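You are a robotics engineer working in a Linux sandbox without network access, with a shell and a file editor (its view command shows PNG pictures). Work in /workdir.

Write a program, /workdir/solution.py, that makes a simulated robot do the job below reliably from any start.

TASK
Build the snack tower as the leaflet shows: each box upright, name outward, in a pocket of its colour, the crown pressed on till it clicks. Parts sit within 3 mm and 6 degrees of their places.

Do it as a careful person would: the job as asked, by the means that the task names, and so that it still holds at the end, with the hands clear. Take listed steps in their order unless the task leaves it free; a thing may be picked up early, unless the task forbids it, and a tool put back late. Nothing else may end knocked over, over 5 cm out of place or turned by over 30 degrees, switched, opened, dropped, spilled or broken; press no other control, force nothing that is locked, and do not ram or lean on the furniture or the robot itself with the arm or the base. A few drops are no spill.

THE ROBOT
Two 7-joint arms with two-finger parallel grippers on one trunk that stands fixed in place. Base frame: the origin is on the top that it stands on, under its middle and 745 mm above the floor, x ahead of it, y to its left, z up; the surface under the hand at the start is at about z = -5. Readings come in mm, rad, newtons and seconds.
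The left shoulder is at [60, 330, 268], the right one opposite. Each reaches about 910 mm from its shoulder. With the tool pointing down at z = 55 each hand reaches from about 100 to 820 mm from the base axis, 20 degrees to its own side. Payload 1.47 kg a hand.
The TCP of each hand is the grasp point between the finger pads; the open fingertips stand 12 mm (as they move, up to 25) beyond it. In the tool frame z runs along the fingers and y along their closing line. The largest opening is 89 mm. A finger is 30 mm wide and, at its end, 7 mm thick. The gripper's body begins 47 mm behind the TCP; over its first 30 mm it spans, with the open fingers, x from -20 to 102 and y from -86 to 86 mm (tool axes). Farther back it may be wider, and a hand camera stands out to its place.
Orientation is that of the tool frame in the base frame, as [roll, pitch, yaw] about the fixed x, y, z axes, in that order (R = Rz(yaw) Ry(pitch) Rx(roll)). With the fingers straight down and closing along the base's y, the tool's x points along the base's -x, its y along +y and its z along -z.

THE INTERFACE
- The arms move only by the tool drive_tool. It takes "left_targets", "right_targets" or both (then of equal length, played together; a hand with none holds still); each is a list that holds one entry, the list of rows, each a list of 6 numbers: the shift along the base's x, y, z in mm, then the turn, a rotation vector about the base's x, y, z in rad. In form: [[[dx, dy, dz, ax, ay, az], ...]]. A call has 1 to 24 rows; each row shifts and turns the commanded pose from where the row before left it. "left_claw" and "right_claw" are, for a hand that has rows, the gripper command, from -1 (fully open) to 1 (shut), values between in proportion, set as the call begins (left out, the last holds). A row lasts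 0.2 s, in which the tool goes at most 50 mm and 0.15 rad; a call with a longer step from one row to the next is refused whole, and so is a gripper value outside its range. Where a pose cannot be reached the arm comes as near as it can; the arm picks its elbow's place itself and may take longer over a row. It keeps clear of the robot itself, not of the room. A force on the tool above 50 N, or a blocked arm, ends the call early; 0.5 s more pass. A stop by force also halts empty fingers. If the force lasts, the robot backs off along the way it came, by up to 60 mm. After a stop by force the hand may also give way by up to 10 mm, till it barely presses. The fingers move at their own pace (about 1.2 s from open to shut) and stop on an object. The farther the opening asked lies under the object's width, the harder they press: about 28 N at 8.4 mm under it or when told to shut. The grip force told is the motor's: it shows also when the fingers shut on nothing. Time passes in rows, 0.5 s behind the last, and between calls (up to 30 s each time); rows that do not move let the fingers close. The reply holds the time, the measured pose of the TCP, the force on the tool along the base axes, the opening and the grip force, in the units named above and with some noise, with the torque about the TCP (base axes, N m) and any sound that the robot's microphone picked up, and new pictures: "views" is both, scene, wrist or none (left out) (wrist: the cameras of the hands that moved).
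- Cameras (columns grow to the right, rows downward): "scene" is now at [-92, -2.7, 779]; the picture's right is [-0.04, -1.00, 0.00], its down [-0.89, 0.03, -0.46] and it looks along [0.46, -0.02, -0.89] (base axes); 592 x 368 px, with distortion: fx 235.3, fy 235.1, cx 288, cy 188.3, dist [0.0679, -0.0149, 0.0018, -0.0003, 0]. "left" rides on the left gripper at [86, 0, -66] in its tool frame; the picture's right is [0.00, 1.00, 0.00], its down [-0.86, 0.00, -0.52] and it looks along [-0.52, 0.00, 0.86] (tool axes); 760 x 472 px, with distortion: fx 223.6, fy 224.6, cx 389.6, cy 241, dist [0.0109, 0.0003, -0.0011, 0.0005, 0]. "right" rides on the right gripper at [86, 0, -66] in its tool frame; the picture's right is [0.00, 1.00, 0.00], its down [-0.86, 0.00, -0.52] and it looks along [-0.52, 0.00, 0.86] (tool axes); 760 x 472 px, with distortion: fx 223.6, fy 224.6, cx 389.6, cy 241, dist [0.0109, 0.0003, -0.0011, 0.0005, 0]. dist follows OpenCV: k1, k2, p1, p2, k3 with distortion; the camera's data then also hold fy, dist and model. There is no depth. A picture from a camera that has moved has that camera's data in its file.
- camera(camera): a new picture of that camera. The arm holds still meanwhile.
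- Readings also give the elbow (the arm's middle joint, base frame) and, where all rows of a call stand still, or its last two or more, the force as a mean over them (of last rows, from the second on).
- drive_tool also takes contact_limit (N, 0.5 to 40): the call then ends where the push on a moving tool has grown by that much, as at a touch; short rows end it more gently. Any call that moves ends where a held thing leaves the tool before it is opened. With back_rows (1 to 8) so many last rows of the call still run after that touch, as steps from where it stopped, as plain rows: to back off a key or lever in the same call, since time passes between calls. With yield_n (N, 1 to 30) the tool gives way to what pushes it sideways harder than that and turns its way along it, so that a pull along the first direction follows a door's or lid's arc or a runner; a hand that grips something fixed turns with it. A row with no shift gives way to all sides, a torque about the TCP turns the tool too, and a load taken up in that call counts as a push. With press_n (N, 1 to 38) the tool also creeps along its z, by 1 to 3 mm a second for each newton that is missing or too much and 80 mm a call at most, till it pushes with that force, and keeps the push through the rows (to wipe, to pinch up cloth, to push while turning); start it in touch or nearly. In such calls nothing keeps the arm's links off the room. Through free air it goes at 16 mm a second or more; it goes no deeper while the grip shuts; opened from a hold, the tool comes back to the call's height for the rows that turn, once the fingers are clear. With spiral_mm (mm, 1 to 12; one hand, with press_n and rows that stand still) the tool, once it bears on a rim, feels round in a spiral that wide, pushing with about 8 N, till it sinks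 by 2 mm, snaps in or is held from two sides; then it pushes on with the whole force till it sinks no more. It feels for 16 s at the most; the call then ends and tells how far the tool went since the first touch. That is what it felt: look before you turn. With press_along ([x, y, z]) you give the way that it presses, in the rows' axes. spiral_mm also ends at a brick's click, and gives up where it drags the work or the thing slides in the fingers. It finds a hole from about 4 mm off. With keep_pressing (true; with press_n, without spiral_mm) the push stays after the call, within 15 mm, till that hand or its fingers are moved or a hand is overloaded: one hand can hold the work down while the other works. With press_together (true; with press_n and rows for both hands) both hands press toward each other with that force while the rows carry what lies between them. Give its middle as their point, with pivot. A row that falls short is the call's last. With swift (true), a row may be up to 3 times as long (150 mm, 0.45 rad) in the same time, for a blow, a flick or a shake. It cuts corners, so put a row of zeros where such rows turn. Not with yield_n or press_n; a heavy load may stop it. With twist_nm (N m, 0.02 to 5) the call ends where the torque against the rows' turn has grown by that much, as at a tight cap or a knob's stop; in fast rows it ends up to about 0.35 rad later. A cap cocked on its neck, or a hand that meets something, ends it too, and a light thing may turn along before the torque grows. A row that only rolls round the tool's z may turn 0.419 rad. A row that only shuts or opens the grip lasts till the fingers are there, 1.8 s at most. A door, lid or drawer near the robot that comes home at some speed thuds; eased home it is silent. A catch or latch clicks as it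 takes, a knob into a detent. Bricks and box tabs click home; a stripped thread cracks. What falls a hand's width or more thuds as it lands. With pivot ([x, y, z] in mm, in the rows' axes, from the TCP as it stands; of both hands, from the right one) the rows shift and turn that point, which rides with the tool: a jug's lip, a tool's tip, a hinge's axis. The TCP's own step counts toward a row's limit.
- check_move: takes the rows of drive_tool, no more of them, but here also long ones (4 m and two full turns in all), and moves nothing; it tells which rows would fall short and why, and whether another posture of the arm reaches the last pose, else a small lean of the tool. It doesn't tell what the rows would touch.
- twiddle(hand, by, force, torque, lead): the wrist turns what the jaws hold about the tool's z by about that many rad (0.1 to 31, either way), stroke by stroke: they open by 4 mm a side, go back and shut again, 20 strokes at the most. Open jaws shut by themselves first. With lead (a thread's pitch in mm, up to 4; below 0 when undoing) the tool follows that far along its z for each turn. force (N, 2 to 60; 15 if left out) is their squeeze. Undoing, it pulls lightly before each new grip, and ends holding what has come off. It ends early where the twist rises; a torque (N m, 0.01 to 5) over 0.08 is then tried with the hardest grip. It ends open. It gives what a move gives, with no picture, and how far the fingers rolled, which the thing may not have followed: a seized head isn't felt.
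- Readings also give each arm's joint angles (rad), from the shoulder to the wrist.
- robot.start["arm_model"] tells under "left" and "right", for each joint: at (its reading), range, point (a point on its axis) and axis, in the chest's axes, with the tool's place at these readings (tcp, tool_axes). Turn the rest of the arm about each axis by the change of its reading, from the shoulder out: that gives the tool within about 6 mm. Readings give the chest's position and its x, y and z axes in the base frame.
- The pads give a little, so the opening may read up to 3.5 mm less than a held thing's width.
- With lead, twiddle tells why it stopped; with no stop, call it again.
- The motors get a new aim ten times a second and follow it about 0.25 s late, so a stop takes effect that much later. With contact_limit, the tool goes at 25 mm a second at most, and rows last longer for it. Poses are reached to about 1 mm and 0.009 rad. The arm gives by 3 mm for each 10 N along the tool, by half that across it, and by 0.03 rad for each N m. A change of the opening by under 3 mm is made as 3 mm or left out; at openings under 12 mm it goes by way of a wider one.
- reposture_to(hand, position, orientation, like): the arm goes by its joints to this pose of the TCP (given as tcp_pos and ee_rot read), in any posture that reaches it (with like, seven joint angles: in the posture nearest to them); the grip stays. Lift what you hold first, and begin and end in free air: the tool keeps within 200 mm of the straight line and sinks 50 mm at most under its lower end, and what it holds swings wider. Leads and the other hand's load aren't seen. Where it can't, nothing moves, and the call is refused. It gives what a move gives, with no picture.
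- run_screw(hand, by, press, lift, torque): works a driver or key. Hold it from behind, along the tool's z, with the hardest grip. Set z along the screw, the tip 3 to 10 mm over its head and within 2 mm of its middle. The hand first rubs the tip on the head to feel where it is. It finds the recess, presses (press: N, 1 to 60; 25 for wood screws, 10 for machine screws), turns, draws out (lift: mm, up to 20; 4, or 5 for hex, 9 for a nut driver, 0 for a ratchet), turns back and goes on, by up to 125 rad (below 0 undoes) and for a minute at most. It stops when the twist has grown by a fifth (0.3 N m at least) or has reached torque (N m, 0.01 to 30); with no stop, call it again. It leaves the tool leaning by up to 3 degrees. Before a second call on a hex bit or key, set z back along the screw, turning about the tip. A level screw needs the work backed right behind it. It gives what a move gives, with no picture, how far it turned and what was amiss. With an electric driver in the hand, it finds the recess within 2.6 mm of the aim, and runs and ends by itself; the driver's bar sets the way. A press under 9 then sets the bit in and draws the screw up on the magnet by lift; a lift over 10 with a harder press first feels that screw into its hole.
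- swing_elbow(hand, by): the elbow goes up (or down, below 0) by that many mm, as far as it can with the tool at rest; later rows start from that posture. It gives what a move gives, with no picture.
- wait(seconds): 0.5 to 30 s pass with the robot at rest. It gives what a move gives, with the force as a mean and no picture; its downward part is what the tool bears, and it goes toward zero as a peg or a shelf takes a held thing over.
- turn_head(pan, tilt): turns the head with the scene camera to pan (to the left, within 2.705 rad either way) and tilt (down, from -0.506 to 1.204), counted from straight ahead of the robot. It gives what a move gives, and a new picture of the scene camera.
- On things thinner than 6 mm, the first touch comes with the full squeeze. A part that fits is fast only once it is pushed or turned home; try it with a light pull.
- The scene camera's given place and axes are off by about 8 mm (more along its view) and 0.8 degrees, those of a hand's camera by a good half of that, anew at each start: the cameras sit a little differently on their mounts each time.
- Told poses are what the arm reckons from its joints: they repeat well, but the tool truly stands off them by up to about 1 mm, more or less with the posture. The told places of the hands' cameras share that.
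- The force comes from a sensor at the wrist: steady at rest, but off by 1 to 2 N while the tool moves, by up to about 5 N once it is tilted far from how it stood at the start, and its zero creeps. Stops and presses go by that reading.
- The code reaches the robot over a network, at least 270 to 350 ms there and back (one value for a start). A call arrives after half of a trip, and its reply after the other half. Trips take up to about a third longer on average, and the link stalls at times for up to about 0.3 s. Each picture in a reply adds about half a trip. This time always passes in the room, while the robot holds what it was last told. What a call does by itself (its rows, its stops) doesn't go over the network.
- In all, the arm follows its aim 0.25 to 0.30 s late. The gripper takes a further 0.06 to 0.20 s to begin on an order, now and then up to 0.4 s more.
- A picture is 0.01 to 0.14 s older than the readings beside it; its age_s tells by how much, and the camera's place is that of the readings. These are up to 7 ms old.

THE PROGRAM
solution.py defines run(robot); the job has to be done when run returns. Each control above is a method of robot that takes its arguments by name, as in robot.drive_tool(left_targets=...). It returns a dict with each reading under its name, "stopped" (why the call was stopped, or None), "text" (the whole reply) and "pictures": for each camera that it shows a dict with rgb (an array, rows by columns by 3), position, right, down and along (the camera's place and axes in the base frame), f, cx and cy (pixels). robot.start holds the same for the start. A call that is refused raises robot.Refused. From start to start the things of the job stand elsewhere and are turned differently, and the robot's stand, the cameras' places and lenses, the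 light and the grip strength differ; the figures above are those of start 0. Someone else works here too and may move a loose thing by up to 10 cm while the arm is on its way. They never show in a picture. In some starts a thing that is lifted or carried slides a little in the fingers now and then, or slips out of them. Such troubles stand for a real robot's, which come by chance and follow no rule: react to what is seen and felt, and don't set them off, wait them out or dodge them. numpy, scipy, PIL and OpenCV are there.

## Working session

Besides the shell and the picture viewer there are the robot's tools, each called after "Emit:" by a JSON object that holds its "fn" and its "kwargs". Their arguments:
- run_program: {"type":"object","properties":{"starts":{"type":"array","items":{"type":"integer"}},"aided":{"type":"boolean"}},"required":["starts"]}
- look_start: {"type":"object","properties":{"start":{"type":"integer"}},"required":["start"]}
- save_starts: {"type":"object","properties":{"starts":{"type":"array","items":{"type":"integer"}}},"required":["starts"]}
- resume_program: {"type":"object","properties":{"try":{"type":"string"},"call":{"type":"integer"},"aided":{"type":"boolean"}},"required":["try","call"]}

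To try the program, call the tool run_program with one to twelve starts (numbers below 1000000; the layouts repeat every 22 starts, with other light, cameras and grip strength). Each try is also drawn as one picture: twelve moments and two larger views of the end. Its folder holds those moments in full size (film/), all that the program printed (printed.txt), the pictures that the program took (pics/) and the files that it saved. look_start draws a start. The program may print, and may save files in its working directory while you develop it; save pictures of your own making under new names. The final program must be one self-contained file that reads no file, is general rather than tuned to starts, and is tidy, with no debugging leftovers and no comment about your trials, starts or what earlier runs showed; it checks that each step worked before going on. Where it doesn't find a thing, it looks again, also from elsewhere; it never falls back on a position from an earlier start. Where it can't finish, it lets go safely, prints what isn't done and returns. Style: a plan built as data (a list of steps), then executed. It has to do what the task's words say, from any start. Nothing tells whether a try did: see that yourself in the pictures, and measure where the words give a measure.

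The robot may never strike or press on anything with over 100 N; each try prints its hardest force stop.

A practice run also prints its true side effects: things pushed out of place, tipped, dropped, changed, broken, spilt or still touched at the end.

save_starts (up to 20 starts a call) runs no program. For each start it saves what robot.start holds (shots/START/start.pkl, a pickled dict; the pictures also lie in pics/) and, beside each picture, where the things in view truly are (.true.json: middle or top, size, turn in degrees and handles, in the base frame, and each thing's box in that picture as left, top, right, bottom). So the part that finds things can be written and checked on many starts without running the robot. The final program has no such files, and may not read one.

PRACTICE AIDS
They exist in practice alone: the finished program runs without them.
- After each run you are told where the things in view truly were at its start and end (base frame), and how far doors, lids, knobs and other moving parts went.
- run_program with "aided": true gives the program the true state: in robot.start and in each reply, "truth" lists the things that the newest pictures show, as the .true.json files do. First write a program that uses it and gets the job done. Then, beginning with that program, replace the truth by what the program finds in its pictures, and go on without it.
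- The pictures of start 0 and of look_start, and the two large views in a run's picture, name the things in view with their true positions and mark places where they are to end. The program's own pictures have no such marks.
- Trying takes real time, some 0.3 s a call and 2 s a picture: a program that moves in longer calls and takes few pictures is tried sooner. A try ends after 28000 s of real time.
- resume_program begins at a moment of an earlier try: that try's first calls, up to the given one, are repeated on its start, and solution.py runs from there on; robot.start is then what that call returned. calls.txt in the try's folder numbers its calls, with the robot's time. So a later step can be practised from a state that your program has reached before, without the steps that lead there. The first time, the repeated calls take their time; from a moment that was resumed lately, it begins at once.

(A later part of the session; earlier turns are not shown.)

```bash
cd /workdir && cat src/80_builder.py
```

```text
# ---------------------------------------------------------------- doing the job

SURVEY = [("left", 400, 330, 180), ("left", 330, 130, -140), ("left", 430, 40, -70),
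          ("left", 400, 200, 25), ("right", 270, -610, 150), ("right", 450, -330, 180),
          ("right", 330, -130, 140), ("right", 450, -480, 20)]
ATTEMPTS = 20


class Builder:
    """Carries out the steps of the plan."""

    def __init__(self, robot):
        self.rig, self.scene = Rig(robot), Scene()
        self.planner = Planner(self.scene)
        self.done, self.surveys, self.origin, self.misjudged = [], 0, None, None

    # Moving about and looking

    def travel(self, arm, joints):
        """Takes an arm to a posture through free air, with the other arm out of the way."""
        if joints is not PARKED:
            self.park(arm.other)
        arm.withdraw()
        hand = hand_balls(round(arm.gap))
        if arm.load:
            hand = np.r_[hand, carried_balls(arm.held, arm.load.shape.beads)]
        route = find_route(Space(self.scene, [arm.load]), arm.side, arm.joints, joints, hand,
                           robot_balls(arm.other.side, arm.other.joints))
        if route is None:
            raise OutOfReach(f"there is no clear way for the {arm.side} arm")
        try:
            for posture in route:
                arm.go(posture)
        except Blocked:
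            self.scene.fence = self.scene.fence - 60
            for thing in self.scene.known([arm.load]):
                self.scene.fence_in(thing)
            raise

    def park(self, arm):
        if abs(arm.joints - PARKED).max() > 0.2:
            self.travel(arm, PARKED)

    def view_from(self, side, joints):
        arm = self.rig.arms[side]
        self.travel(arm, joints)
        if arm.gap < 88:
            arm.set_gap(89)
        return arm.look()

    def survey_views(self, paired):
        """Views of the whole table, each time from other angles."""
        views, aside = [], (0, 25, -25)[self.surveys % 3]
        self.surveys += 1
        for side, x, y, heading in SURVEY:
            tool = frame((x, y, 320), turn(2, (heading + aside) * DEG) @ DOWN)
            joints = joints_for(side, tool)
            if joints is not None and Space(self.scene).room(robot_balls(side, joints)[3:]) > 10:
                with suppress(OutOfReach):
                    pair = [self.view_from(side, joints)]
                    if paired:
                        self.rig.arms[side].glide(tool @ frame(40 * Y))
                        pair.append(self.rig.arms[side].look())
                    views += pair
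        return views

    def views_around(self, point, sides=SIDES):
        """Near views of a point from up to three sides."""
        views = []
        for heading in CHANCE.uniform(0, 2 * np.pi) + 2 * np.pi * spread(3, 1):
            for side, joints in self.planner.lookouts(point, heading, sides):
                with suppress(OutOfReach):
                    views.append(self.view_from(side, joints))
                    break
        return views

    def view_tower(self, part):
        """Finds the tower anew in views from all sides of one of its parts."""
        views = self.views_around(part.pose[:3, 3] + 30 * Z)
        self.scene.tower_in_doubt = not views or not self.scene.find_tower(views)
        if self.scene.tower_in_doubt:
            raise Setback("the tower is not to be seen")
        return views

    def find(self, thing):
        """Looks for a thing around where it was last seen, then all over the table."""
        scene, thing.pose = self.scene, None
        if thing.last_place is not None:
            point = scene.ground_under(thing.last_place)
            scene.search(thing, self.views_around(point), scene.spots(point))
        if thing.pose is None:
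            scene.search(thing, self.survey_views(False), scene.spots())
        if thing.pose is None:
            raise Setback(f"the {thing.name} is nowhere to be seen")

    # Handling the parts

    @contextmanager
    def visit(self, arm, station):
        """Brings the arm over a station; one that proves out of reach is not planned again."""
        try:
            self.travel(arm, station.joints)
            arm.check_reach(station.tool)
            arm.way_out = arm.tool
            yield
        except OutOfReach:
            self.planner.failures.append((arm.side, station.tool))
            raise

    def arm_for(self, move):
        if move is None:
            self.planner.failures.clear()
            raise Setback("no hand can get at the part")
        return self.rig.arms[move.side]

    def approach(self, arm, move):
        """Looks at the thing twice on the way down to it; returns the tool's pose in the grip."""
        scene, thing, station = self.scene, move.source.thing, move.pick
        for is_last in (False, True):
            view = arm.look()
            if thing.seat:
                self.check_site(thing.seat, view)
            found = thing.seat or scene.track(thing, [view], facing=True)
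            if not found:
                scene.forget(thing)
            if scene.review(view, [thing]) or not found:
                raise Setback("a part is no longer where it was")
            tool = thing.pose @ move.grip.tool
            if not is_near(tool, station.tool, 6, 10):
                setback = OutOfReach if self.misjudged is thing else Setback
                self.misjudged = thing
                raise setback(f"the {thing.name} stands otherwise than it did")
            if not is_last:
                heights = (carried(thing.pose, thing.shape.points) - tool[:3, 3]) @ station.way
                arm.glide(frame(np.clip(heights.max() + 30, 35, 60) * station.way) @ tool)
        return tool

    def take(self, arm, move):
        """Closes the hand on a thing."""
        thing, grip, station = move.source.thing, move.grip, move.pick
        arm.set_gap(station.opening)
        with self.visit(arm, station):
            tool = self.approach(arm, move)
            if arm.feel(frame(-grip.dip * Z) @ tool, 5) and not is_near(arm.tool, tool, 3, 3):
                raise OutOfReach(f"the hand met something beside the {thing.name}")
            arm.way_out = frame(HOVER * station.way) @ tool
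            arm.set_gap(grip.width - thing.kind.squeeze)
            if not arm.is_gripping() or not -6 < arm.gap - grip.width < 5 + grip.slack:
                arm.set_gap(station.opening)
                self.scene.forget(thing)
                raise OutOfReach(f"the hand missed the {thing.name}")
        offset = (inverse(arm.tool) @ tool)[:3, 3] * (1, 0, 1)
        arm.load, arm.held, self.origin = thing, frame(offset) @ inverse(grip.tool), thing.pose
        thing.parent, thing.seat, self.rig.clicked = None, None, False

    def sight(self, arm, site, station):
        """Sees how the load sits in the hand; returns the tool's pose that puts it at the site."""
        scene, thing, view = self.scene, arm.load, arm.look()
        held, goal = scene.track_in_hand(thing, view, arm.held), site.pose
        arm.held = arm.held if held is None else held
        if site.seat:
            if held is None:
                raise OutOfReach(f"the {thing.name} is not to be made out in the hand")
            self.check_site(site.seat, view)
            goal = frame(thing.kind.slides * Z) @ scene.seat_pose(site.seat)
        tool = goal @ inverse(arm.held)
        if not is_near(tool, station.tool, 15, 20):
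            raise Setback(f"the {thing.name} has shifted in the hand")
        return tool

    def check_site(self, seat, view):
        under = self.scene.the(seat.step.sighted_by)
        if not self.scene.track(under, [view], loose(1, 1, 1)):
            self.scene.tower_in_doubt = True
            raise OutOfReach(f"the {under.name} is no longer where it was")

    def sink(self, arm, tool):
        """Lowers the load from just above its seat; tells whether it went all the way in.

        A hoop that catches is not felt, but it is seen to swivel in the fingers.
        """
        thing, home = arm.load, tool[2, 3] + 5.5
        caught = arm.feel(frame((thing.kind.sinks - 5) * Z) @ tool, 1.2, 3)
        if "hoop" in thing.name and not caught:
            arm.feel(frame(max(thing.kind.sinks - 14, 0) * Z) @ tool, 2, 3)
            held = self.scene.track_in_hand(thing, arm.look(), arm.held)
            caught = held is None or apart(held, arm.held)[1] > 3 * DEG
        if thing.kind.slides:
            return not caught and is_near(arm.tool, tool, 1.5, 2)
        if not caught:
            arm.feel(frame(-4 * Z) @ tool, 2, 4)
        is_pegged = thing.name in ("drum", "tier")
        if is_pegged and arm.tool[2, 3] > home:
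            arm.feel(frame(-4 * Z) @ tool, 1.2, 10)
        if is_pegged and arm.tool[2, 3] > home:
            arm.drive([np.zeros(6)] * 3, press_n=8, spiral_mm=4, press_along=[0, 0, -1])
            if arm.tool[2, 3] > home:
                arm.drive([np.r_[8 * Z, 0, 0, 0]])
            arm.aim = arm.tool[:3, 3]
        return arm.tool[2, 3] < home

    def lower(self, arm, site, station):
        """Lowers the load until it rests; if it misses its seat, tries again close by.

        A pocket's edge can pass for that of a box, so each try starts from the first sighting.
        """
        thing = arm.load
        above = frame(((thing.kind.sinks if site.seat or thing.name == "topper" else 2) + 6) * Z)
        tool, held = self.sight(arm, site, station), arm.held
        arm.feel(above @ tool, 5)
        for x, y, degrees in thing.kind.nudges:
            if "box" in thing.name:
                arm.held = held
            nudge = site.pose @ frame((x, y, 0), turn(2, degrees * DEG)) @ inverse(site.pose)
            tool = nudge @ self.sight(arm, site, station)
            if not is_near(frame(arm.aim, arm.tool[:3, :3]), above @ tool, 0.3, 0.5):
                arm.glide(frame(np.r_[tool[:2, 3], arm.aim[2]], tool[:3, :3]))
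            if site.seat is None:
                arm.feel(frame(-4 * Z) @ tool, 2, 4)
            if site.seat is None or self.sink(arm, tool):
                return
            arm.glide(above @ tool)
        raise OutOfReach(f"the {thing.name} does not go down")

    def let_go(self, arm, site, station):
        """Opens the hand, draws it back and checks that the thing stands at the site."""
        scene, thing, arm.load = self.scene, arm.load, None
        scene.move(thing, arm.tool @ arm.held)
        arm.way_out = frame(arm.aim + HOVER * station.way, arm.tool[:3, :3])
        arm.set_gap(station.opening)
        arm.withdraw()
        view = arm.look()
        if site.seat:
            self.check_site(site.seat, view)
        scene.move(thing, scene.seat_pose(site.seat) if site.seat else site.pose)
        is_hidden = site.seat and thing.kind.handles
        if not (is_hidden or self.rig.clicked or scene.track(thing, [view])):
            scene.forget(thing)
            raise Setback(f"the {thing.name} did not stay where it was put")
        if site.seat:
            scene.settle(thing, site.seat)

    def put(self, arm, site, station):
        with self.visit(arm, station):
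            self.lower(arm, site, station)
        self.let_go(arm, site, station)

    def carry(self, move):
        arm = self.arm_for(move)
        if move.grip.width:
            self.take(arm, move)
            self.put(arm, move.goal, move.place)
        else:
            self.shove(arm, move)

    def shove(self, arm, move):
        """Pushes a thing along the table with shut fingers."""
        arm.set_gap(0)
        with self.visit(arm, move.pick):
            if arm.feel(self.approach(arm, move), 5):
                raise OutOfReach(f"the hand met something beside the {move.source.thing.name}")
            arm.feel(move.place.tool, 5)
            arm.way_out = frame(HOVER * move.place.way) @ arm.tool
        self.find(move.source.thing)

    def slide(self, move, lift):
        """Moves a thing a short way, lifting it by so many mm only."""
        arm = self.arm_for(move)
        self.take(arm, move)
        tool = frame(arm.aim + lift * Z, arm.tool[:3, :3])
        arm.glide(tool)
        twist = twist_between(move.source.pose, move.goal.pose)
        for share in np.linspace(0, 1, int(length(twist[3:]) / 0.25) + 2)[1:]:
            arm.feel(nudged(move.source.pose, share * twist) @ inverse(move.source.pose) @ tool, 5)
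        arm.feel(frame(-(lift + 3) * Z) @ arm.tool, 2, 8)
        self.let_go(arm, move.goal, move.place)

    def set_aside(self, arm):
        """Puts the load back where it came from, or else on a free spot, to be looked at anew."""
        thing, grips = arm.load, [Grip(inverse(arm.held), arm.gap + 2, 0)]
        thing.faced = False
        self.scene.move(thing, self.origin)
        origin, _ = self.planner.sites(thing, grips=grips)
        others = self.planner.free_sites(origin, [arm.side], self.origin[:3, 3], thing.kind.rests)
        for site in chain([origin], *others):
            if np.isfinite(site.least_costs[0]) and site.station(arm.side, 0):
                return self.put(arm, site, site.station(arm.side, 0))
        raise Setback(f"there is no place to put the {thing.name} down")

    def empty_hands(self):
        for arm in self.rig.arms.values():
            arm.withdraw()
            if arm.load:
                self.set_aside(arm)

    def recover(self):
        """Empties the hands, finds what is missing and puts back what has left its seat."""
        self.empty_hands()
        if self.scene.tower_in_doubt:
            self.view_tower(self.scene.the("base"))
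        for thing in self.scene.things:
            if thing.pose is None or not (thing.faced or thing.seat or thing.name == "base"):
                self.find(thing)
        for step in self.done:
            if step.action == "fit":
                self.fit(step)

    # The actions of the plan

    def survey(self, step):
        """Finds the parts and the clutter, and calibrates the cameras on the base."""
        scene, views = self.scene, self.survey_views(True)
        if not scene.read_survey(views):
            raise Setback(f"there is no base to be seen on the {step.part}")
        for side in SIDES[::-1]:
            views += self.views_around(scene.the("base").pose[:3, 3], [side])
        scene.refine(views)

    def stand(self, step):
        """Slides the base clear of the robot if need be, and chooses its front."""
        move = self.planner.base_shift()
        if move:
            self.slide(move, 6)
        self.scene.move(self.scene.the(step.part), self.planner.base_front())

    def fit(self, step):
        """Brings all parts of a kind into their seats."""
        for _ in range(ATTEMPTS):
            things = [thing for thing in self.scene.named(step.part) if thing.seat is None]
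            if not things:
                return
            things = [thing for thing in things if self.scene.is_on_tower(thing)] or things
            move = self.planner.next_move(things, self.scene.free_seats(step))
            if move is None:
                self.scene.forget(things[0])
            self.carry(move)
        raise Setback(f"the {step.part} does not come to sit right")

    def inspect(self, step):
        """Checks that a part, and those fitted to it, are in their seats."""
        part = self.scene.the(step.part)
        for thing in self.scene.check_seats(part, self.view_tower(part)):
            raise Setback(f"a {thing.name} is out of its seat")

    def centre(self, step):
        """Shifts a part that has play in its seat until it sits in the middle."""
        thing = self.scene.the(step.part)
        for distance, degrees in ((1.8, 3.5), (2, 4), (2.3, 5), (2.7, 5.5)):
            self.inspect(step)
            source, _ = self.planner.sites(thing, grips=thing.kind.handles)
            goal = source.moved(self.scene.seat_pose(thing.seat), thing.seat)
            levelled = frame((goal.pose[2, 3] - thing.pose[2, 3]) * Z) @ thing.pose
            if is_near(levelled, goal.pose, distance, degrees):
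                return
            self.slide(self.planner.best_move([(source, goal)]), 2.5)
        raise Setback(f"the {thing.name} does not stay in the middle")

    def press(self, step):
        """Presses on the part with shut fingers until it clicks."""
        thing = self.scene.the(step.part)
        top = thing.shape.points[:, 2].max()
        site, _ = self.planner.sites(thing, grips=grips_at(top * Z, ALL_ROUND, 0, depth=-4, most=0))
        if not self.rig.clicked:
            move = self.planner.best_move([(site, site)])
            arm = self.arm_for(move)
            arm.set_gap(0)
            with self.visit(arm, move.pick):
                arm.feel(frame(-8 * Z) @ self.approach(arm, move), 5)
                rest, touch = arm.reading("ft_force")[2], arm.reading("tcp_pos")
                for _ in range(30):
                    drift, push = arm.reading("tcp_pos") - touch, arm.reading("ft_force")[2] - rest
                    if self.rig.clicked or push > 40 or length(drift) > 9:
                        break
                    arm.drive([np.r_[-0.5 * drift[:2], -1.3, 0, 0, 0]])
                arm.withdraw()
        if not self.rig.clicked:
            self.scene.tower_in_doubt = True
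            raise Setback(f"the {thing.name} did not click")

    def do(self, step):
        """Carries out a step, mending setbacks; tells whether that worked."""
        for _ in range(ATTEMPTS):
            try:
                if self.done:
                    self.recover()
                getattr(self, step.action)(step)
                self.done.append(step)
                return True
            except Setback as setback:
                print(f"{step.action} {step.part}: {setback}")
        return False

    def retire(self):
        """Sets down whatever is still held and takes the hands away."""
        for _ in range(3):
            with suppress(Setback):
                self.empty_hands()
        for arm in self.rig.arms.values():
            with suppress(Setback):
                if arm.load:
                    arm.load, arm.way_out = None, arm.tool
                    arm.feel(frame((self.scene.table + 30 - arm.aim[2]) * Z) @ arm.tool, 5, 3)
                    arm.set_gap(arm.gap + 14)
                self.park(arm)


def run(robot):
    builder = Builder(robot)
    try:
        for step in PLAN:
            if not builder.do(step):
                break
    except Exception as error:
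        print(f"Stopped by an error: {error!r}")
    builder.retire()
    undone = [f"{step.action} {step.part}" for step in PLAN[len(builder.done):]]
    print("Not done: " + ", ".join(undone) if undone else "The tower is built.")
```

```bash
cd /workdir && cat src/50_scene.py
```

```text
# ---------------------------------------------------------------- what stands where

ACROSS = np.arange(-1300, 1301, 20)


class Thing:
    """A part: where it is (None: not known), and the part and seat that it has been fitted to."""

    def __init__(self, kind):
        self.kind, self.name, self.shape = kind, kind.name, kind.shape
        self.pose = self.last_place = self.parent = self.seat = None
        self.faced = False

    @property
    def play(self):
        """How its pose may be off: a thing that does not stand may also have rolled or tipped."""
        middle = rotated(self.pose, self.shape.points.mean(0))
        return self.kind.play if self.pose[2, 2] > 0.99 else free_about(middle, 1.5, 4)


class Finding(namedtuple("Finding", "pose quality support weight count")):
    """A fitted pose: how well the colours of so many pixels and so many edge points bear it out."""

    @property
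    def merit(self):
        return 0.6 * min(self.quality, 1.3) + self.support

    @property
    def is_credible(self):
        return self.support > 1 or self.support > 0.45 and (self.merit > 0.8 or self.weight < 160)


class Scene:
    """What the program knows of the table.

    fence: how far ahead the arms may swing at each y of ACROSS.  A bare wall shows in no stereo
    pair and may stand at a slant, so they go farther out only where a part lies.
    """

    def __init__(self):
        self.table, self.tower_in_doubt = 0.0, False
        self.things = [Thing(kind) for kind in KINDS.values() for _ in range(kind.count)]
        self.clutter = cKDTree(lattice(np.arange(150, 900, 30), np.arange(-900, 900, 30), [200]))
        self.table_spots, self.fence = np.zeros((0, 3)), 680 - abs(ACROSS) / 4

    def named(self, name):
        return [thing for thing in self.things if thing.name == name]

    def the(self, name):
        return self.named(name)[0]

    def known(self, but=()):
        return [thing for thing in self.things if thing.pose is not None and thing not in but]

    def bodies(self, but=()):
        return [(thing.shape, thing.pose, 1.0) for thing in self.known(but)]

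    def points(self, but=()):
        return np.concatenate([np.zeros((0, 3))] + [carried(thing.pose, thing.shape.points)
                                                    for thing in self.known(but)])

    def floor_plan(self, but):
        """All that stands on the table, seen from above, as a search tree."""
        return cKDTree(np.r_[self.points(but), self.clutter.data, TRUNK.data][:, :2])

    def move(self, thing, pose):
        """Notes a new pose; what has been fitted to the thing goes along."""
        for other in self.known():
            if other.parent is thing:
                self.move(other, pose @ inverse(thing.pose) @ other.pose)
        thing.pose, thing.last_place = pose, pose[:3, 3]

    def forget(self, thing):
        """Notes that a thing is not where it was; the tower is later sought as a whole."""
        if thing.name == "base" or any(other.parent is thing for other in self.things):
            self.tower_in_doubt = True
        else:
            thing.pose = thing.parent = thing.seat = None

    def family(self, thing):
        """The thing and all that has been fitted to it."""
        return [thing] + [part for other in self.things if other.parent is thing
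                          for part in self.family(other)]

    def unit_of(self, thing):
        """The thing and the parts that sit directly on it, which are sighted together."""
        return [thing] + [other for other in self.things if other.parent is thing]

    def is_on_tower(self, thing):
        points = carried(inverse(self.the("base").pose) @ thing.pose, thing.shape.points)
        return length(points[:, :2]).min() < 90

    def depth_in_table(self, thing, pose):
        return max(self.table - carried(pose, thing.shape.points)[:, 2].min(), 0)

    def outline(self, thing):
        parts = self.unit_of(thing)
        return Assembly(parts) if parts[1:] else thing.shape

    def unexplained(self, views, but=()):
        """The views with their labels, less the pixels that the known things account for."""
        pictures = [(view, view.labels.copy()) for view in views]
        for view, labels in pictures:
            for thing in self.known(but):
                view.blank(labels, thing.shape, thing.pose)
        return pictures

    def shown_match(self, thing, pictures, pose):
        """How well the colours match on those patches of the thing that nothing hides."""
        shape, bodies = self.outline(thing), self.bodies(self.unit_of(thing))
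        alone = shape is thing.shape
        if not (alone and thing.name in ("base", "tier")):
            bodies.append((shape, pose, -1.0))
        match = colour_match(pictures, thinned(shape.patches, 500 if alone else 3000), pose,
                             bodies=bodies)
        return match._replace(quality=match.quality / (thing.kind.usual_quality if alone else 0.8))

    def judge(self, thing, pictures, pose, freedom):
        """Fits the thing near a pose; a merit above 1 means that it is there."""
        views = [view for view, _ in pictures]
        fit = fit_edges(views, self.outline(thing), pose, freedom, self.bodies(self.unit_of(thing)))
        match = self.shown_match(thing, pictures, fit.pose)
        support = (fit.support / thing.kind.usual_support if fit.count > 14
                   else 0.7 * (match.quality > 0.4))
        support *= self.depth_in_table(thing, fit.pose) < 5
        return Finding(fit.pose, match.quality, support, match.weight, fit.count)

    def track(self, thing, views, freedom=None, facing=False):
        """Fits the thing anew near its known pose; False if the views show that it is not there."""
        pictures = [(view, view.labels) for view in views]
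        freedom = thing.play if freedom is None else freedom
        finding = self.judge(thing, pictures, thing.pose, freedom)
        if finding.count < 20 and (finding.weight < 60 or thing.seat and finding.quality > -0.2):
            return True
        if finding.merit < 1.1 and finding.support < 0.9:
            pose = fit_colours(self.unexplained(views, self.family(thing)), self.outline(thing),
                               thing.pose, 3 * freedom)
            other = self.judge(thing, pictures, pose, freedom)
            if (other.merit > finding.merit + 0.15 and other.support > finding.support
                    and other.count > 14):
                finding = other
        if finding.is_credible:
            self.move(thing, self.face(thing, pictures, finding.pose) if facing else finding.pose)
        return finding.is_credible

    def track_in_hand(self, thing, view, held):
        """The thing's pose in the tool's frame, or None; it may have slid down in the fingers.

        The grip narrows a box, so only its edges from finger to finger are used, and only a clear
        shift counts.
        """
        self.move(thing, view.tool @ held)
        if not thing.kind.swivel:
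            thing.shape = thing.shape.edges_along(held[1, :3])
        play = play_in_hand(view.tool, thing.pose, thing.kind.swivel)
        firm, slid = (self.judge(thing, [(view, view.labels)], frame(-sunk * Z) @ thing.pose, play)
                      for sunk in (0, 7))
        if slid.merit > max(firm.merit + 0.3, 1.3):
            self.move(thing, slid.pose)
        found = self.track(thing, [view], play)
        thing.shape, seen = thing.kind.shape, inverse(view.tool) @ thing.pose
        if not found:
            return None
        return held if is_near(held, seen, *thing.kind.blur) else seen

    def review(self, view, but):
        """Forgets the loose things under the camera that are gone; tells whether there are any."""
        gone = []
        for thing in self.known(but):
            if thing.parent is None and unit(view.eye[:3, 3] - thing.pose[:3, 3])[2] > 0.72:
                match = self.shown_match(thing, [(view, view.labels)], thing.pose)
                in_view = view.read(view.labels, carried(thing.pose, thing.shape.points)) != UNSEEN
                if (in_view.mean() > 0.5 and match.weight > 250 and match.quality < 0.3
                        and not self.track(thing, [view])):
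                    gone.append(thing)
        for thing in gone:
            self.forget(thing)
        return bool(gone)

    def settle(self, thing, seat):
        """Notes whether the thing, as last seen, is in the seat."""
        seated = is_near(thing.pose, self.seat_pose(seat), 5, 180 if thing.kind.handles else 10)
        thing.parent, thing.seat = (self.the(seat.step.on), seat) if seated else (None, None)

    def find_tower(self, views):
        """Finds the base, with all that is on it, near where it was."""
        base = self.the("base")
        if self.track(base, views, loose(2, 2, 1)):
            return True
        skin, whole, was = Shape(), Assembly(self.family(base)), base.pose
        points = carried(was, whole.patches[:, :3] + unit(whole.patches[:, 3:6]))
        bodies = self.bodies([base])
        skin.patches = whole.patches[np.any([view.shows(points, bodies) for view in views], 0)]
        pictures = self.unexplained(views, self.family(base))
        for guess in colour_guesses(pictures, skin, np.eye(4), self.spots(was[:3, 3]), 3):
            poses = guess @ spin(np.radians(QUARTERS))
            gains = colour_match(pictures, skin.patches, poses).gain
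            self.move(base, poses[np.argmax(gains * (1 + 0.01 * poses[:, :, 0] @ was[:, 0]))])
            if self.track(base, views, loose(3, 4)):
                return True
        self.move(base, was)
        return False

    def check_seats(self, under, views):
        """Looks at a part and those fitted to it; returns the ones that are out of their seats."""
        parts = [thing for thing in self.family(self.the("base")) if thing.seat and (
            under in (thing, thing.parent) or thing is under.parent and thing.name == "tier")]
        for thing in parts:
            seat, is_bare = thing.seat, not self.family(thing)[1:]
            if is_bare:
                self.move(thing, self.seat_pose(seat))
            if not self.track(thing, views, loose(1.7, 3, 1.5, 0.7), facing=True):
                self.forget(thing)
            elif is_bare:
                self.settle(thing, seat)
        return [thing for thing in parts if thing.seat is None]

    def face(self, thing, pictures, pose):
        """Chooses among the poses that share one outline; notes whether the choice was clear."""
        poses = pose @ thing.kind.twins
        bodies = self.bodies([thing]) + [(thing.kind.plain_part, pose, 2.0)]
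        gains, qualities, weights = colour_match(pictures, thing.kind.telling_patches, poses,
                                                 bodies=bodies)
        best = gains.argmax()
        lead = gains[best] - max(np.median(gains), 0)
        clear = len(gains) == 1 or lead > 65
        if len(gains) > 2:
            near = np.arange(best - 30, best + 31)
            is_cut_off = weights.take(near[20:-20], mode="wrap").min() < 0.3 * weights[best]
            is_news = qualities[best] > 0.55 or weights[0] > 0.6 * weights[best]
            clear = lead > 20 and (not thing.faced or is_news and not (is_cut_off and gains[0] > 0))
            peak = (gains.take(near, mode="wrap") - 0.6 * gains[best]).clip(1e-9)
            best = round(np.average(near, weights=peak)) % len(gains)
        if thing.faced and not clear:
            return pose
        thing.faced = clear
        return poses[best]

    def examine(self, thing, pictures, pose, freedom):
        """The best finding that a rough guess leads to."""
        first = self.judge(thing, pictures, pose, freedom)
        if first.merit < 0.6 or first.weight < 25:
            return first
        poses = first.pose @ thing.kind.vague_turns
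        if abs(first.pose[2, 2]) < 0.6:
            middle = frame(carried(first.pose, thing.shape.points).mean(0))
            headings = middle @ thing.kind.vague_headings[:, None] @ inverse(middle)
            poses = np.concatenate(headings @ poses)
        others = [self.judge(thing, pictures, pose, freedom + loose(0, 2)) for pose in poses[1:]]
        best, thing.faced = max([first] + others, key=lambda finding: finding.merit), False
        return self.judge(thing, pictures, self.face(thing, pictures, best.pose), freedom / 2)

    def seek(self, thing, pictures, spots, count, may_have_fallen):
        """Poses in which the thing is seen at one of the spots, the surest first.

        The more freedom a guess had to suit the pictures, the more merit it needs.
        """
        groups = [(colour_guesses(pictures, thing.shape, rest, spots, count),
                   *((loose(2, 3, 0.7), 1.1) if rest[2, 2] == 1 else (loose(2, 3, 1.5, 2), 1.25)))
                  for rest in thing.kind.rests[:None if may_have_fallen else 1]]
        if may_have_fallen:
            guesses = tumbled_guesses(pictures, thing.shape, spots, count)
            groups.append((guesses, loose(2, 4, 2, 4), 1.35))
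        scored = []
        for guesses, freedom, needed in groups:
            for guess in guesses:
                finding = self.examine(thing, pictures, guess, freedom)
                sureness = min(1, finding.weight / 60, finding.count / 50 if needed > 1.2 else 1)
                scored.append((finding.merit * sureness - needed, finding.pose))
        return [pose for score, pose in sorted(scored, key=lambda pair: -pair[0]) if score > 0]

    def detect(self, name, views, spots, may_have_fallen=False):
        """Looks for the unknown things of a kind at the spots."""
        missing, taken = [thing for thing in self.named(name) if thing.pose is None], None
        spacing = 50 if may_have_fallen else 25
        while missing and taken != []:
            pictures, taken = self.unexplained(views), []
            for pose in self.seek(missing[0], pictures, spots, len(missing) + 3, may_have_fallen):
                middle = carried(pose, KINDS[name].shape.points).mean(0)
                if missing and all(length(middle - other) > spacing for other in taken):
                    thing = missing.pop()
                    if thing.last_place is None:
                        self.unclutter(carried(pose, thing.shape.points))
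                    thing.faced = False
                    self.move(thing, self.face(thing, pictures, pose))
                    taken.append(middle)
                    self.fence_in(thing)

    def unclutter(self, points):
        """Takes a part that the survey has overlooked out of the clutter."""
        self.clutter = cKDTree(self.clutter.data[cKDTree(points).query(self.clutter.data)[0] > 25])

    def fence_in(self, thing, allowance=35):
        """Lets the arms go so far past a part; one that has been moved may lie close to a wall."""
        x, y, _ = max(carried(thing.pose, thing.shape.points).tolist())
        self.fence = np.maximum(self.fence, x + allowance - abs(ACROSS - y) / 4)

    def free_seats(self, step):
        taken = [thing.seat for thing in self.things]
        return [Seat(step, turned) for turned in step.turns if Seat(step, turned) not in taken]

    def open_seats(self, thing):
        """The seats on the tower, as far as it is built, in which a lost thing may be."""
        tower = [part.name for part in self.family(self.the("base")) if part.pose is not None]
        return [seat for step in PLAN if step.part == thing.name and step.on in tower
                for seat in self.free_seats(step)]

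    def doubtful_points(self):
        """The points that the lost things would take up in their seats."""
        return [carried(self.seat_pose(seat), thing.shape.points)
                for thing in self.things if thing.pose is None for seat in self.open_seats(thing)]

    def ground_under(self, point):
        """Where a thing would land that fell from a point."""
        points = self.points()
        heights = points[length((points - point)[:, :2]) < 30, 2]
        return np.r_[point[:2], min(point[2], heights.max(initial=self.table))]

    def find_in_seats(self, thing, views):
        pictures = [(view, view.labels) for view in views]
        for seat in self.open_seats(thing):
            finding = self.judge(thing, pictures, self.seat_pose(seat), loose(1.5, 3, 1.5, 0.7))
            is_in_view = finding.weight > 60 and finding.count > 14
            if is_in_view and finding.merit > 1.1 and finding.quality > 0.3:
                self.move(thing, self.face(thing, pictures, finding.pose))
                return self.settle(thing, seat)

    def search(self, thing, views, spots):
        """Looks for a lost thing in its seats, then standing or fallen at any of the spots."""
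        for view in views:
            self.review(view, [])
        self.find_in_seats(thing, views)
        if thing.pose is None and thing.name == "topper":
            holder = self.the("holder")
            if holder.pose is not None and not self.track(holder, views):
                self.forget(holder)
            self.detect("holder", views, spots)
            self.find_topper(views)
        self.detect(thing.name, views, spots, thing.name != "holder")

    def calibrate(self, views):
        """Learns the cameras' mounts and the table's height from the base and the tier."""
        things = [thing for thing in self.known() if thing.name in ("base", "tier")]
        lenses = list(dict.fromkeys(view.lens for view in views))
        for doubt in (6, 3, 1):
            sightings = [sighting_of(view, index, thing.shape, thing.pose,
                                     loose(doubt, doubt, doubt), self.bodies([thing]), 0.5)
                         for view in views for index, thing in enumerate(things)]
            for lens in lenses if doubt < 6 else ():
                view = finger_view([view for view in views if view.lens is lens])
                sightings.append(sighting_of(view, None, fingertip_shape(), view.tool,
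                                             loose(1, 0, 2 * doubt), [], 0.1))
            poses = adjust(list(filter(None, sightings)), lenses, [thing.pose for thing in things])
            for thing, pose in zip(things, poses):
                self.move(thing, pose)
                self.table = pose[2, 3]

    def refine(self, views):
        """Calibrates with all the views and fits the parts on the table anew."""
        self.calibrate(views)
        self.forget(self.the("topper"))
        for thing in self.known():
            self.move(thing, frame((self.table - thing.pose[2, 3]) * Z) @ thing.pose)
            self.track(thing, views, facing=True)
        self.find_topper(views)

    def read_survey(self, views):
        """Finds the parts and the clutter in pairs of views; False if even the base is missing."""
        for lens in {view.lens for view in views}:
            lens.balance([view for view in views if view.lens is lens])
        base, pictures = self.the("base"), self.unexplained(views[::2])
        pose = max(colour_guesses(pictures, base.shape, np.eye(4), self.spots(), 4),
                   key=lambda pose: colour_match(pictures, base.shape.patches, pose).gain)
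        self.move(base, pose)
        self.calibrate(views)
        base.pose = None
        for name in KINDS:
            if name != "topper":
                self.detect(name, views[::2], self.spots())
            if base.pose is None:
                return False
            if name == "tier":
                self.calibrate(views)
        self.refine(views)
        points = survey_points(views, self.table)
        robot = np.concatenate([view.balls for view in views[::2]])
        for centre in np.unique(robot, axis=0):
            points = points[length(points - centre[:3]) > centre[3] + 25]
        ours = cKDTree(np.r_[self.points(), TRUNK.data])
        self.clutter = cKDTree(solid_clutter(points[ours.query(points)[0] > 25], self.table))
        self.map_table()
        for thing in self.known():
            self.fence_in(thing, 75)
        return True

    def map_table(self):
        """Notes the spots that are surely on the table: well between the parts and the arms."""
        hull = Delaunay(np.r_[self.points()[::20], list(SHOULDERS.values())][:, :2])
        spots = self.spots()
        around = spots[:, None, :2] + lattice((-45, 45), (-45, 45))
        self.table_spots = spots[(hull.find_simplex(around) >= 0).all(1)]

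    def seat_pose(self, seat):
        step, degrees = seat
        front = self.the(step.facing).pose[:3, 0]
        heading = np.arctan2(front[1], front[0]) + degrees * DEG
        return (frame(self.the(step.on).pose[:3, 3], turn(2, heading))
                @ frame((0, -step.radius, step.height)))

    def spots(self, near=None):
        spots = lattice(np.arange(-100, 850, 12), np.arange(-850, 750, 12), [self.table])
        return spots if near is None else spots[length((spots - near)[:, :2]) < 220]

    def find_topper(self, views):
        """Looks for the topper in its holder."""
        topper, holder = self.the("topper"), self.the("holder")
        if holder.pose is not None:
            pictures = self.unexplained(views, [topper])
            poses = holder.pose @ frame(12 * Z, turn(2, np.arange(0, 360, 10) * DEG))
            gains = colour_match(pictures, topper.shape.patches, poses).gain
            finding = max((self.judge(topper, pictures, pose, loose(0.5, 5, 0, 2))
                           for pose in poses[np.argsort(-gains)[:4]]), key=lambda each: each.merit)
            if finding.merit > 1:
                topper.faced = False
                self.move(topper, self.face(topper, pictures, finding.pose))
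```

```bash
cd /workdir && cat src/30_views.py; grep -n "edges_along" -A14 src/20_shapes.py
```

```text
# ---------------------------------------------------------------- pictures

# The first and last hue (degrees) and the least chroma of each class of colour.
HUES = {WOOD: (24, 45, 0.18), YELLOW: (45, 85, 0.22), GREEN: (85, 175, 0.07),
        LILAC: (245, 280, 0.1), VIOLET: (280, 306, 0.1), PINK: (325, 378, 0.085),
        MAGENTA: (306, 340, 0.19)}


class Lens:
    """What is learnt about one hand camera: how it sits on its mount and what white looks like."""

    def __init__(self):
        self.error = np.zeros(6)
        self.mount = np.eye(4)
        self.white = np.ones(3, np.float32)

    def shift(self, step):
        self.error = self.error + step
        self.mount = nudged(np.eye(4), self.error)

    def balance(self, views):
        colours = np.concatenate([cv2.blur(view.rgb, (3, 3))[::4, ::4].reshape(-1, 3)
                                  for view in views]).astype(np.float32)
        is_bright = colours.min(1) > 0.45 * np.percentile(colours, 90)
        colours = colours[is_bright & (colours.max(1) < 248)]
        self.white = np.median(colours / colours[:, 1:2], 0)


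class View:
    """One picture of a hand camera, with the hand and the arms as they stood."""

    def __init__(self, picture, lens, tool, gap, balls):
        axes = np.array([picture[name] for name in ("right", "down", "along")], float).T
        self.told = frame(picture["position"], Rotation.from_matrix(axes).as_matrix())
        self.focal = np.array([picture["f"], picture.get("fy", picture["f"])], float)
        self.centre = np.array([picture["cx"], picture["cy"]]) - 0.5
        self.distortion = np.array(picture.get("dist", np.zeros(5)), float)
        self.rgb = np.ascontiguousarray(picture["rgb"], np.uint8)
        self.size = np.array(self.rgb.shape[1::-1])
        self.lens, self.tool, self.balls = lens, tool, balls
        self.gap, self.hand = gap, hand_shape(round(gap))

    @property
    def eye(self):
        return self.told @ self.lens.mount

    def project(self, points):
        """Pixels and depths of points."""
        eye = self.eye
        local = (points - eye[:3, 3]) @ eye[:3, :3]
        depth = np.maximum(local[..., 2], 1e-3)
        x, y = (local[..., 0] / depth).clip(-3, 3), (local[..., 1] / depth).clip(-3, 3)
        k1, k2, p1, p2, k3 = self.distortion
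        square = np.minimum(x * x + y * y, 5)
        scale = 1 + square * (k1 + square * (k2 + square * k3)) + 2 * (p1 * y + p2 * x)
        bent = np.stack([x * scale + p2 * square, y * scale + p1 * square], -1)
        return bent * self.focal + self.centre, depth

    def shows(self, points, bodies):
        """Which points are in the picture and hidden by neither the robot nor the bodies."""
        pixels, _ = self.project(points)
        shown = ((pixels > 6) & (pixels < self.size - 7)).all(1)
        eye = self.eye[:3, 3]
        rays, centres = points - eye, self.balls[:, :3] - eye
        ahead = np.clip(unit(rays) @ centres.T, 0, length(rays)[:, None])
        shown &= ((centres ** 2).sum(1) - 2 * ahead * (unit(rays) @ centres.T) + ahead ** 2
                  > self.balls[:, 3] ** 2).all(1)
        for shape, pose, grown in [(self.hand, self.tool, 0.7)] + bodies:
            if shown.any():
                back = inverse(pose)
                shown[shown] = ~shape.hides(carried(back, points[shown]), carried(back, eye), grown)
        return shown

    @cached_property
    def light(self):
        """The picture in proportion to the light, where a blurred edge keeps its place."""
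        return self.rgb.astype(np.float32) ** 2 / 255

    @cached_property
    def labels(self):
        """The colour class of each pixel."""
        image = cv2.GaussianBlur(self.rgb.astype(np.float32), (0, 0), 0.8)
        burnt = image > 251
        image /= self.lens.white
        image = np.where(burnt, image.max(2, keepdims=True), image)
        red, green, blue = cv2.split(np.log(image + 8))
        chroma, hue = cv2.cartToPolar(red - (green + blue) / 2, 0.866 * (green - blue),
                                      angleInDegrees=True)
        labels = np.where(chroma < 0.16, PALE, OTHER).astype(np.uint8)
        for label, (first, last, least) in HUES.items():
            labels[((hue - first) % 360 < last - first) & (chroma > least)] = label
        labels[burnt.any(2) & np.isin(labels, (PALE, OTHER, GREEN))] = GLARE
        columns, rows = self.size // 6
        pixels = lattice(spread(rows, 1), spread(columns, 1))[:, ::-1] * self.size
        rays = np.c_[(pixels - self.centre) / self.focal, np.ones(len(pixels))]
        sinking = np.maximum(-rotated(self.eye, rays)[:, 2], 0.3)
        shown = self.shows(carried(self.eye, rays * (0.8 * self.eye[2, 3] / sinking)[:, None]), [])
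        return labels * cv2.resize(shown.reshape(rows, columns).astype(np.uint8), tuple(self.size))

    def read(self, image, points):
        """The values that an image of this view has at points."""
        pixels = (self.project(points)[0] + 0.5).astype(int).clip(0, self.size - 1)
        return image[pixels[..., 1], pixels[..., 0]]

    def blank(self, labels, shape, pose):
        """Marks as unseen the pixels whose colour the shape accounts for."""
        pixels, depth = self.project(carried(pose, shape.patches[:, :3]))
        inside = ((pixels > 0) & (pixels < self.size - 1)).all(1)
        for colour in set(shape.patches[inside, 6].astype(int)) - {PALE, LABEL, BARE, ANY}:
            own = inside & (shape.patches[:, 6] == colour)
            brush = min(int((shape.pitch / 2 + 2) * self.focal[0] / depth[own].mean()), 20) + 2
            dots = np.rint(pixels[own]).astype(int)
            low, high = np.maximum(dots.min(0) - brush, 0), dots.max(0) + brush + 1
            window = labels[low[1]:high[1], low[0]:high[0]]
            cover = np.zeros_like(window)
            cover[tuple((dots - low).T[::-1])] = 1
            cover = cv2.dilate(cover, np.ones((2 * brush + 1,) * 2, np.uint8))
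            window[(cover > 0) & (AGREEMENT[colour, window] > 0)] = UNSEEN


class EdgeSearch:
    """The steps in colour that lie across a shape's edges, near where a pose puts them."""

    def __init__(self, view, shape, pose, reach, bodies):
        eye = view.eye
        points = carried(pose, shape.edges[:, :3])
        ways, edge_on, averted = (rotated(pose, shape.edges[:, k:k + 3]) for k in (3, 6, 9))
        sight = unit(points - eye[:3, 3])
        keep = abs((sight * edge_on).sum(1)) <= 0.044 * length(np.cross(sight, ways))
        keep &= (abs((sight * ways).sum(1)) < 0.97) & ((sight * averted).sum(1) >= 0)
        keep[keep] = view.shows(points[keep], [(shape, pose, -0.2)] + bodies)
        self.points, ways = points[keep], ways[keep]
        self.count = len(ways)
        if not self.count:
            return
        pixels, depth = view.project(self.points)
        motion = view.project(self.points[:, None] + 0.01 * np.eye(3))[0] - pixels[:, None]
        along = unit(np.einsum("ni,nij->nj", ways, motion))
        across = along[:, ::-1] * (-1, 1)
        self.slopes = 100 * np.einsum("nij,nj->ni", motion, across)
        self.half = int(np.clip(reach * view.focal[0] / np.median(depth), 2, 40) * 2) + 4
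        offsets = np.arange(-self.half - 2, self.half + 3) / 2
        profile = 0
        for aside in (-1, 0, 1):
            track = (pixels + aside * along)[:, None] + offsets[:, None] * across[:, None]
            profile += cv2.remap(view.light, track.astype(np.float32), None, cv2.INTER_CUBIC,
                                 borderMode=cv2.BORDER_REPLICATE) / 3
        profile = cv2.GaussianBlur(profile, (7, 1), 1.1)
        change = length(profile[:, 2:] - profile[:, :-2])
        before, here, after = change[:, :-2], change[:, 1:-1], change[:, 2:]
        contrast = here / (2 * profile[:, 2:-2].mean(2) + 20)
        self.strength = (here > before) * (here >= after) * ((contrast - 0.02) / 0.06).clip(0, 1)
        self.places = offsets[2:-2] + (after - before) / 4 / np.maximum(
            2 * here - before - after, 1e-3)
        self.pixels, self.across = pixels, across

    def jacobian(self, origin):
        """Pixels across each edge for a twist of the shape about the origin."""
        return np.c_[self.slopes, np.cross(self.points - origin, self.slopes)]

    def votes(self, shifts, blur):
        """How many edge points meet a step, for each row of shifts."""
        bell = np.exp(-0.5 * (np.arange(-12, 13) / 2 / blur) ** 2)
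        wide = np.pad(self.strength, ((0, 0), (13, 13)))
        near = (np.lib.stride_tricks.sliding_window_view(wide, 25, 1) * bell).max(2)
        index = np.rint(2 * shifts + self.half + 1).clip(0, near.shape[1] - 1).astype(int)
        return near[np.arange(self.count), index].sum(-1)

    def nearest(self, shift, blur):
        """Place and weight of the likeliest step for each edge point after a shift."""
        weights = self.strength * np.exp(-0.5 * ((self.places - shift[:, None]) / blur) ** 2)
        best = np.arange(self.count), weights.argmax(1)
        return self.places[best], weights[best]


Fit = namedtuple("Fit", "pose support count")


def settled(searches, slopes, step, earlier):
    """Refines a step on the nearest edges; gives its sum with the earlier one, and its support."""
    matrix = np.concatenate(slopes)
    for blur in (1.5, 1.2, 1, 0.8, 0.8):
        places, weights = np.concatenate(
            [search.nearest(slope @ step, blur) for search, slope in zip(searches, slopes)], 1)
        weighted = matrix.T * weights
        step = np.linalg.solve(weighted @ matrix + np.eye(len(step)), weighted @ places - earlier)
    return earlier + step, weights.mean()


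def fit_edges(views, shape, pose, freedom, bodies=()):
    """The pose that lays the shape's edges on those seen.

    The rows of freedom are the twists by which the pose may well be off.
    """
    freedom = freedom[length(freedom) > 0]
    corners = rotated(pose, shape.edges[::5, :3])[:, None]
    doubt = length(freedom[:, :3] + np.cross(freedom[:, 3:], corners)).max()
    total, support, count = np.zeros(len(freedom)), 0.0, 0
    for reach, scales in ((2.5 * doubt, (1, 0.6, 0.3, 0.15)), (2, ())):
        now = nudged(pose, total @ freedom)
        searches = [EdgeSearch(view, shape, now, reach, list(bodies)) for view in views]
        searches = [search for search in searches if search.count]
        count = sum(search.count for search in searches)
        if count < 8:
            return Fit(pose, 0.0, count)
        slopes = [search.jacobian(now[:3, 3]) @ freedom.T for search in searches]
        best = 0 * total[None]
        for scale in scales:
            tries = np.r_[best, CHANCE.normal(CHANCE.choice(best, 700), scale)]
            votes = sum(search.votes(tries @ slope.T, np.clip(scale * search.half / 16, 0.7, 3))
                        for search, slope in zip(searches, slopes))
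            best = tries[np.argsort(0.006 * (tries ** 2).sum(1) - votes / count)[:8]]
        steps = {(0,) * len(total), tuple(best[0])}
        total, support = max((settled(searches, slopes, step, total) for step in steps),
                             key=lambda outcome: outcome[1] - 0.006 * outcome[0] @ outcome[0])
    return Fit(nudged(pose, total @ freedom), support, count)


def loose(sideways, turning, upward=0.0, leaning=0.0):
    """The freedom of a thing that stands: mm sideways and upward, degrees otherwise."""
    return np.diag([sideways, sideways, upward, leaning * DEG, leaning * DEG, turning * DEG])


def free_about(pivot, shift, degrees):
    """The freedom of a thing that may lean any way about a point, given from its origin."""
    return np.r_[shift * np.eye(3, 6), degrees * DEG * np.c_[np.cross(pivot, np.eye(3)), np.eye(3)]]


def play_in_hand(tool, pose, swivel):
    """The freedom of a thing between the fingers, where it may also swivel by some degrees."""
    axes, lever = tool[:3, :3].T, pose[:3, 3] - carried(tool, 15 * Z)
    twists = np.r_[np.c_[axes, 0 * axes], np.c_[np.cross(axes, lever), axes] * DEG]
    return twists * np.array([1.2, 0.1 * swivel, 1.5, 0.3 * swivel, 3, swivel])[:, None]
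100:    def edges_along(self, way):
101-        """The shape with only those edges that run one way."""
102-        shape = copy(self)
103-        shape.edges = self.edges[abs(self.edges[:, 3:6] @ way) > 0.9]
104-        return shape
105-
106-    def hides(self, points, eye, grown):
107-        """Which points the solids, grown by so much, hide from the eye (all in own frame)."""
108-        rays = eye - points + 1e-7
109-        hidden = np.zeros(len(points), bool)
110-        for low, high in self.blocks:
111-            a, b = (np.subtract(low, grown) - points) / rays, (np.add(high, grown) - points) / rays
112-            near, far = np.minimum(a, b).max(1), np.maximum(a, b).min(1)
113-            hidden |= np.maximum(near, 0) < np.minimum(far, 1)
114-        flat = (rays[:, :2] ** 2).sum(1)
```

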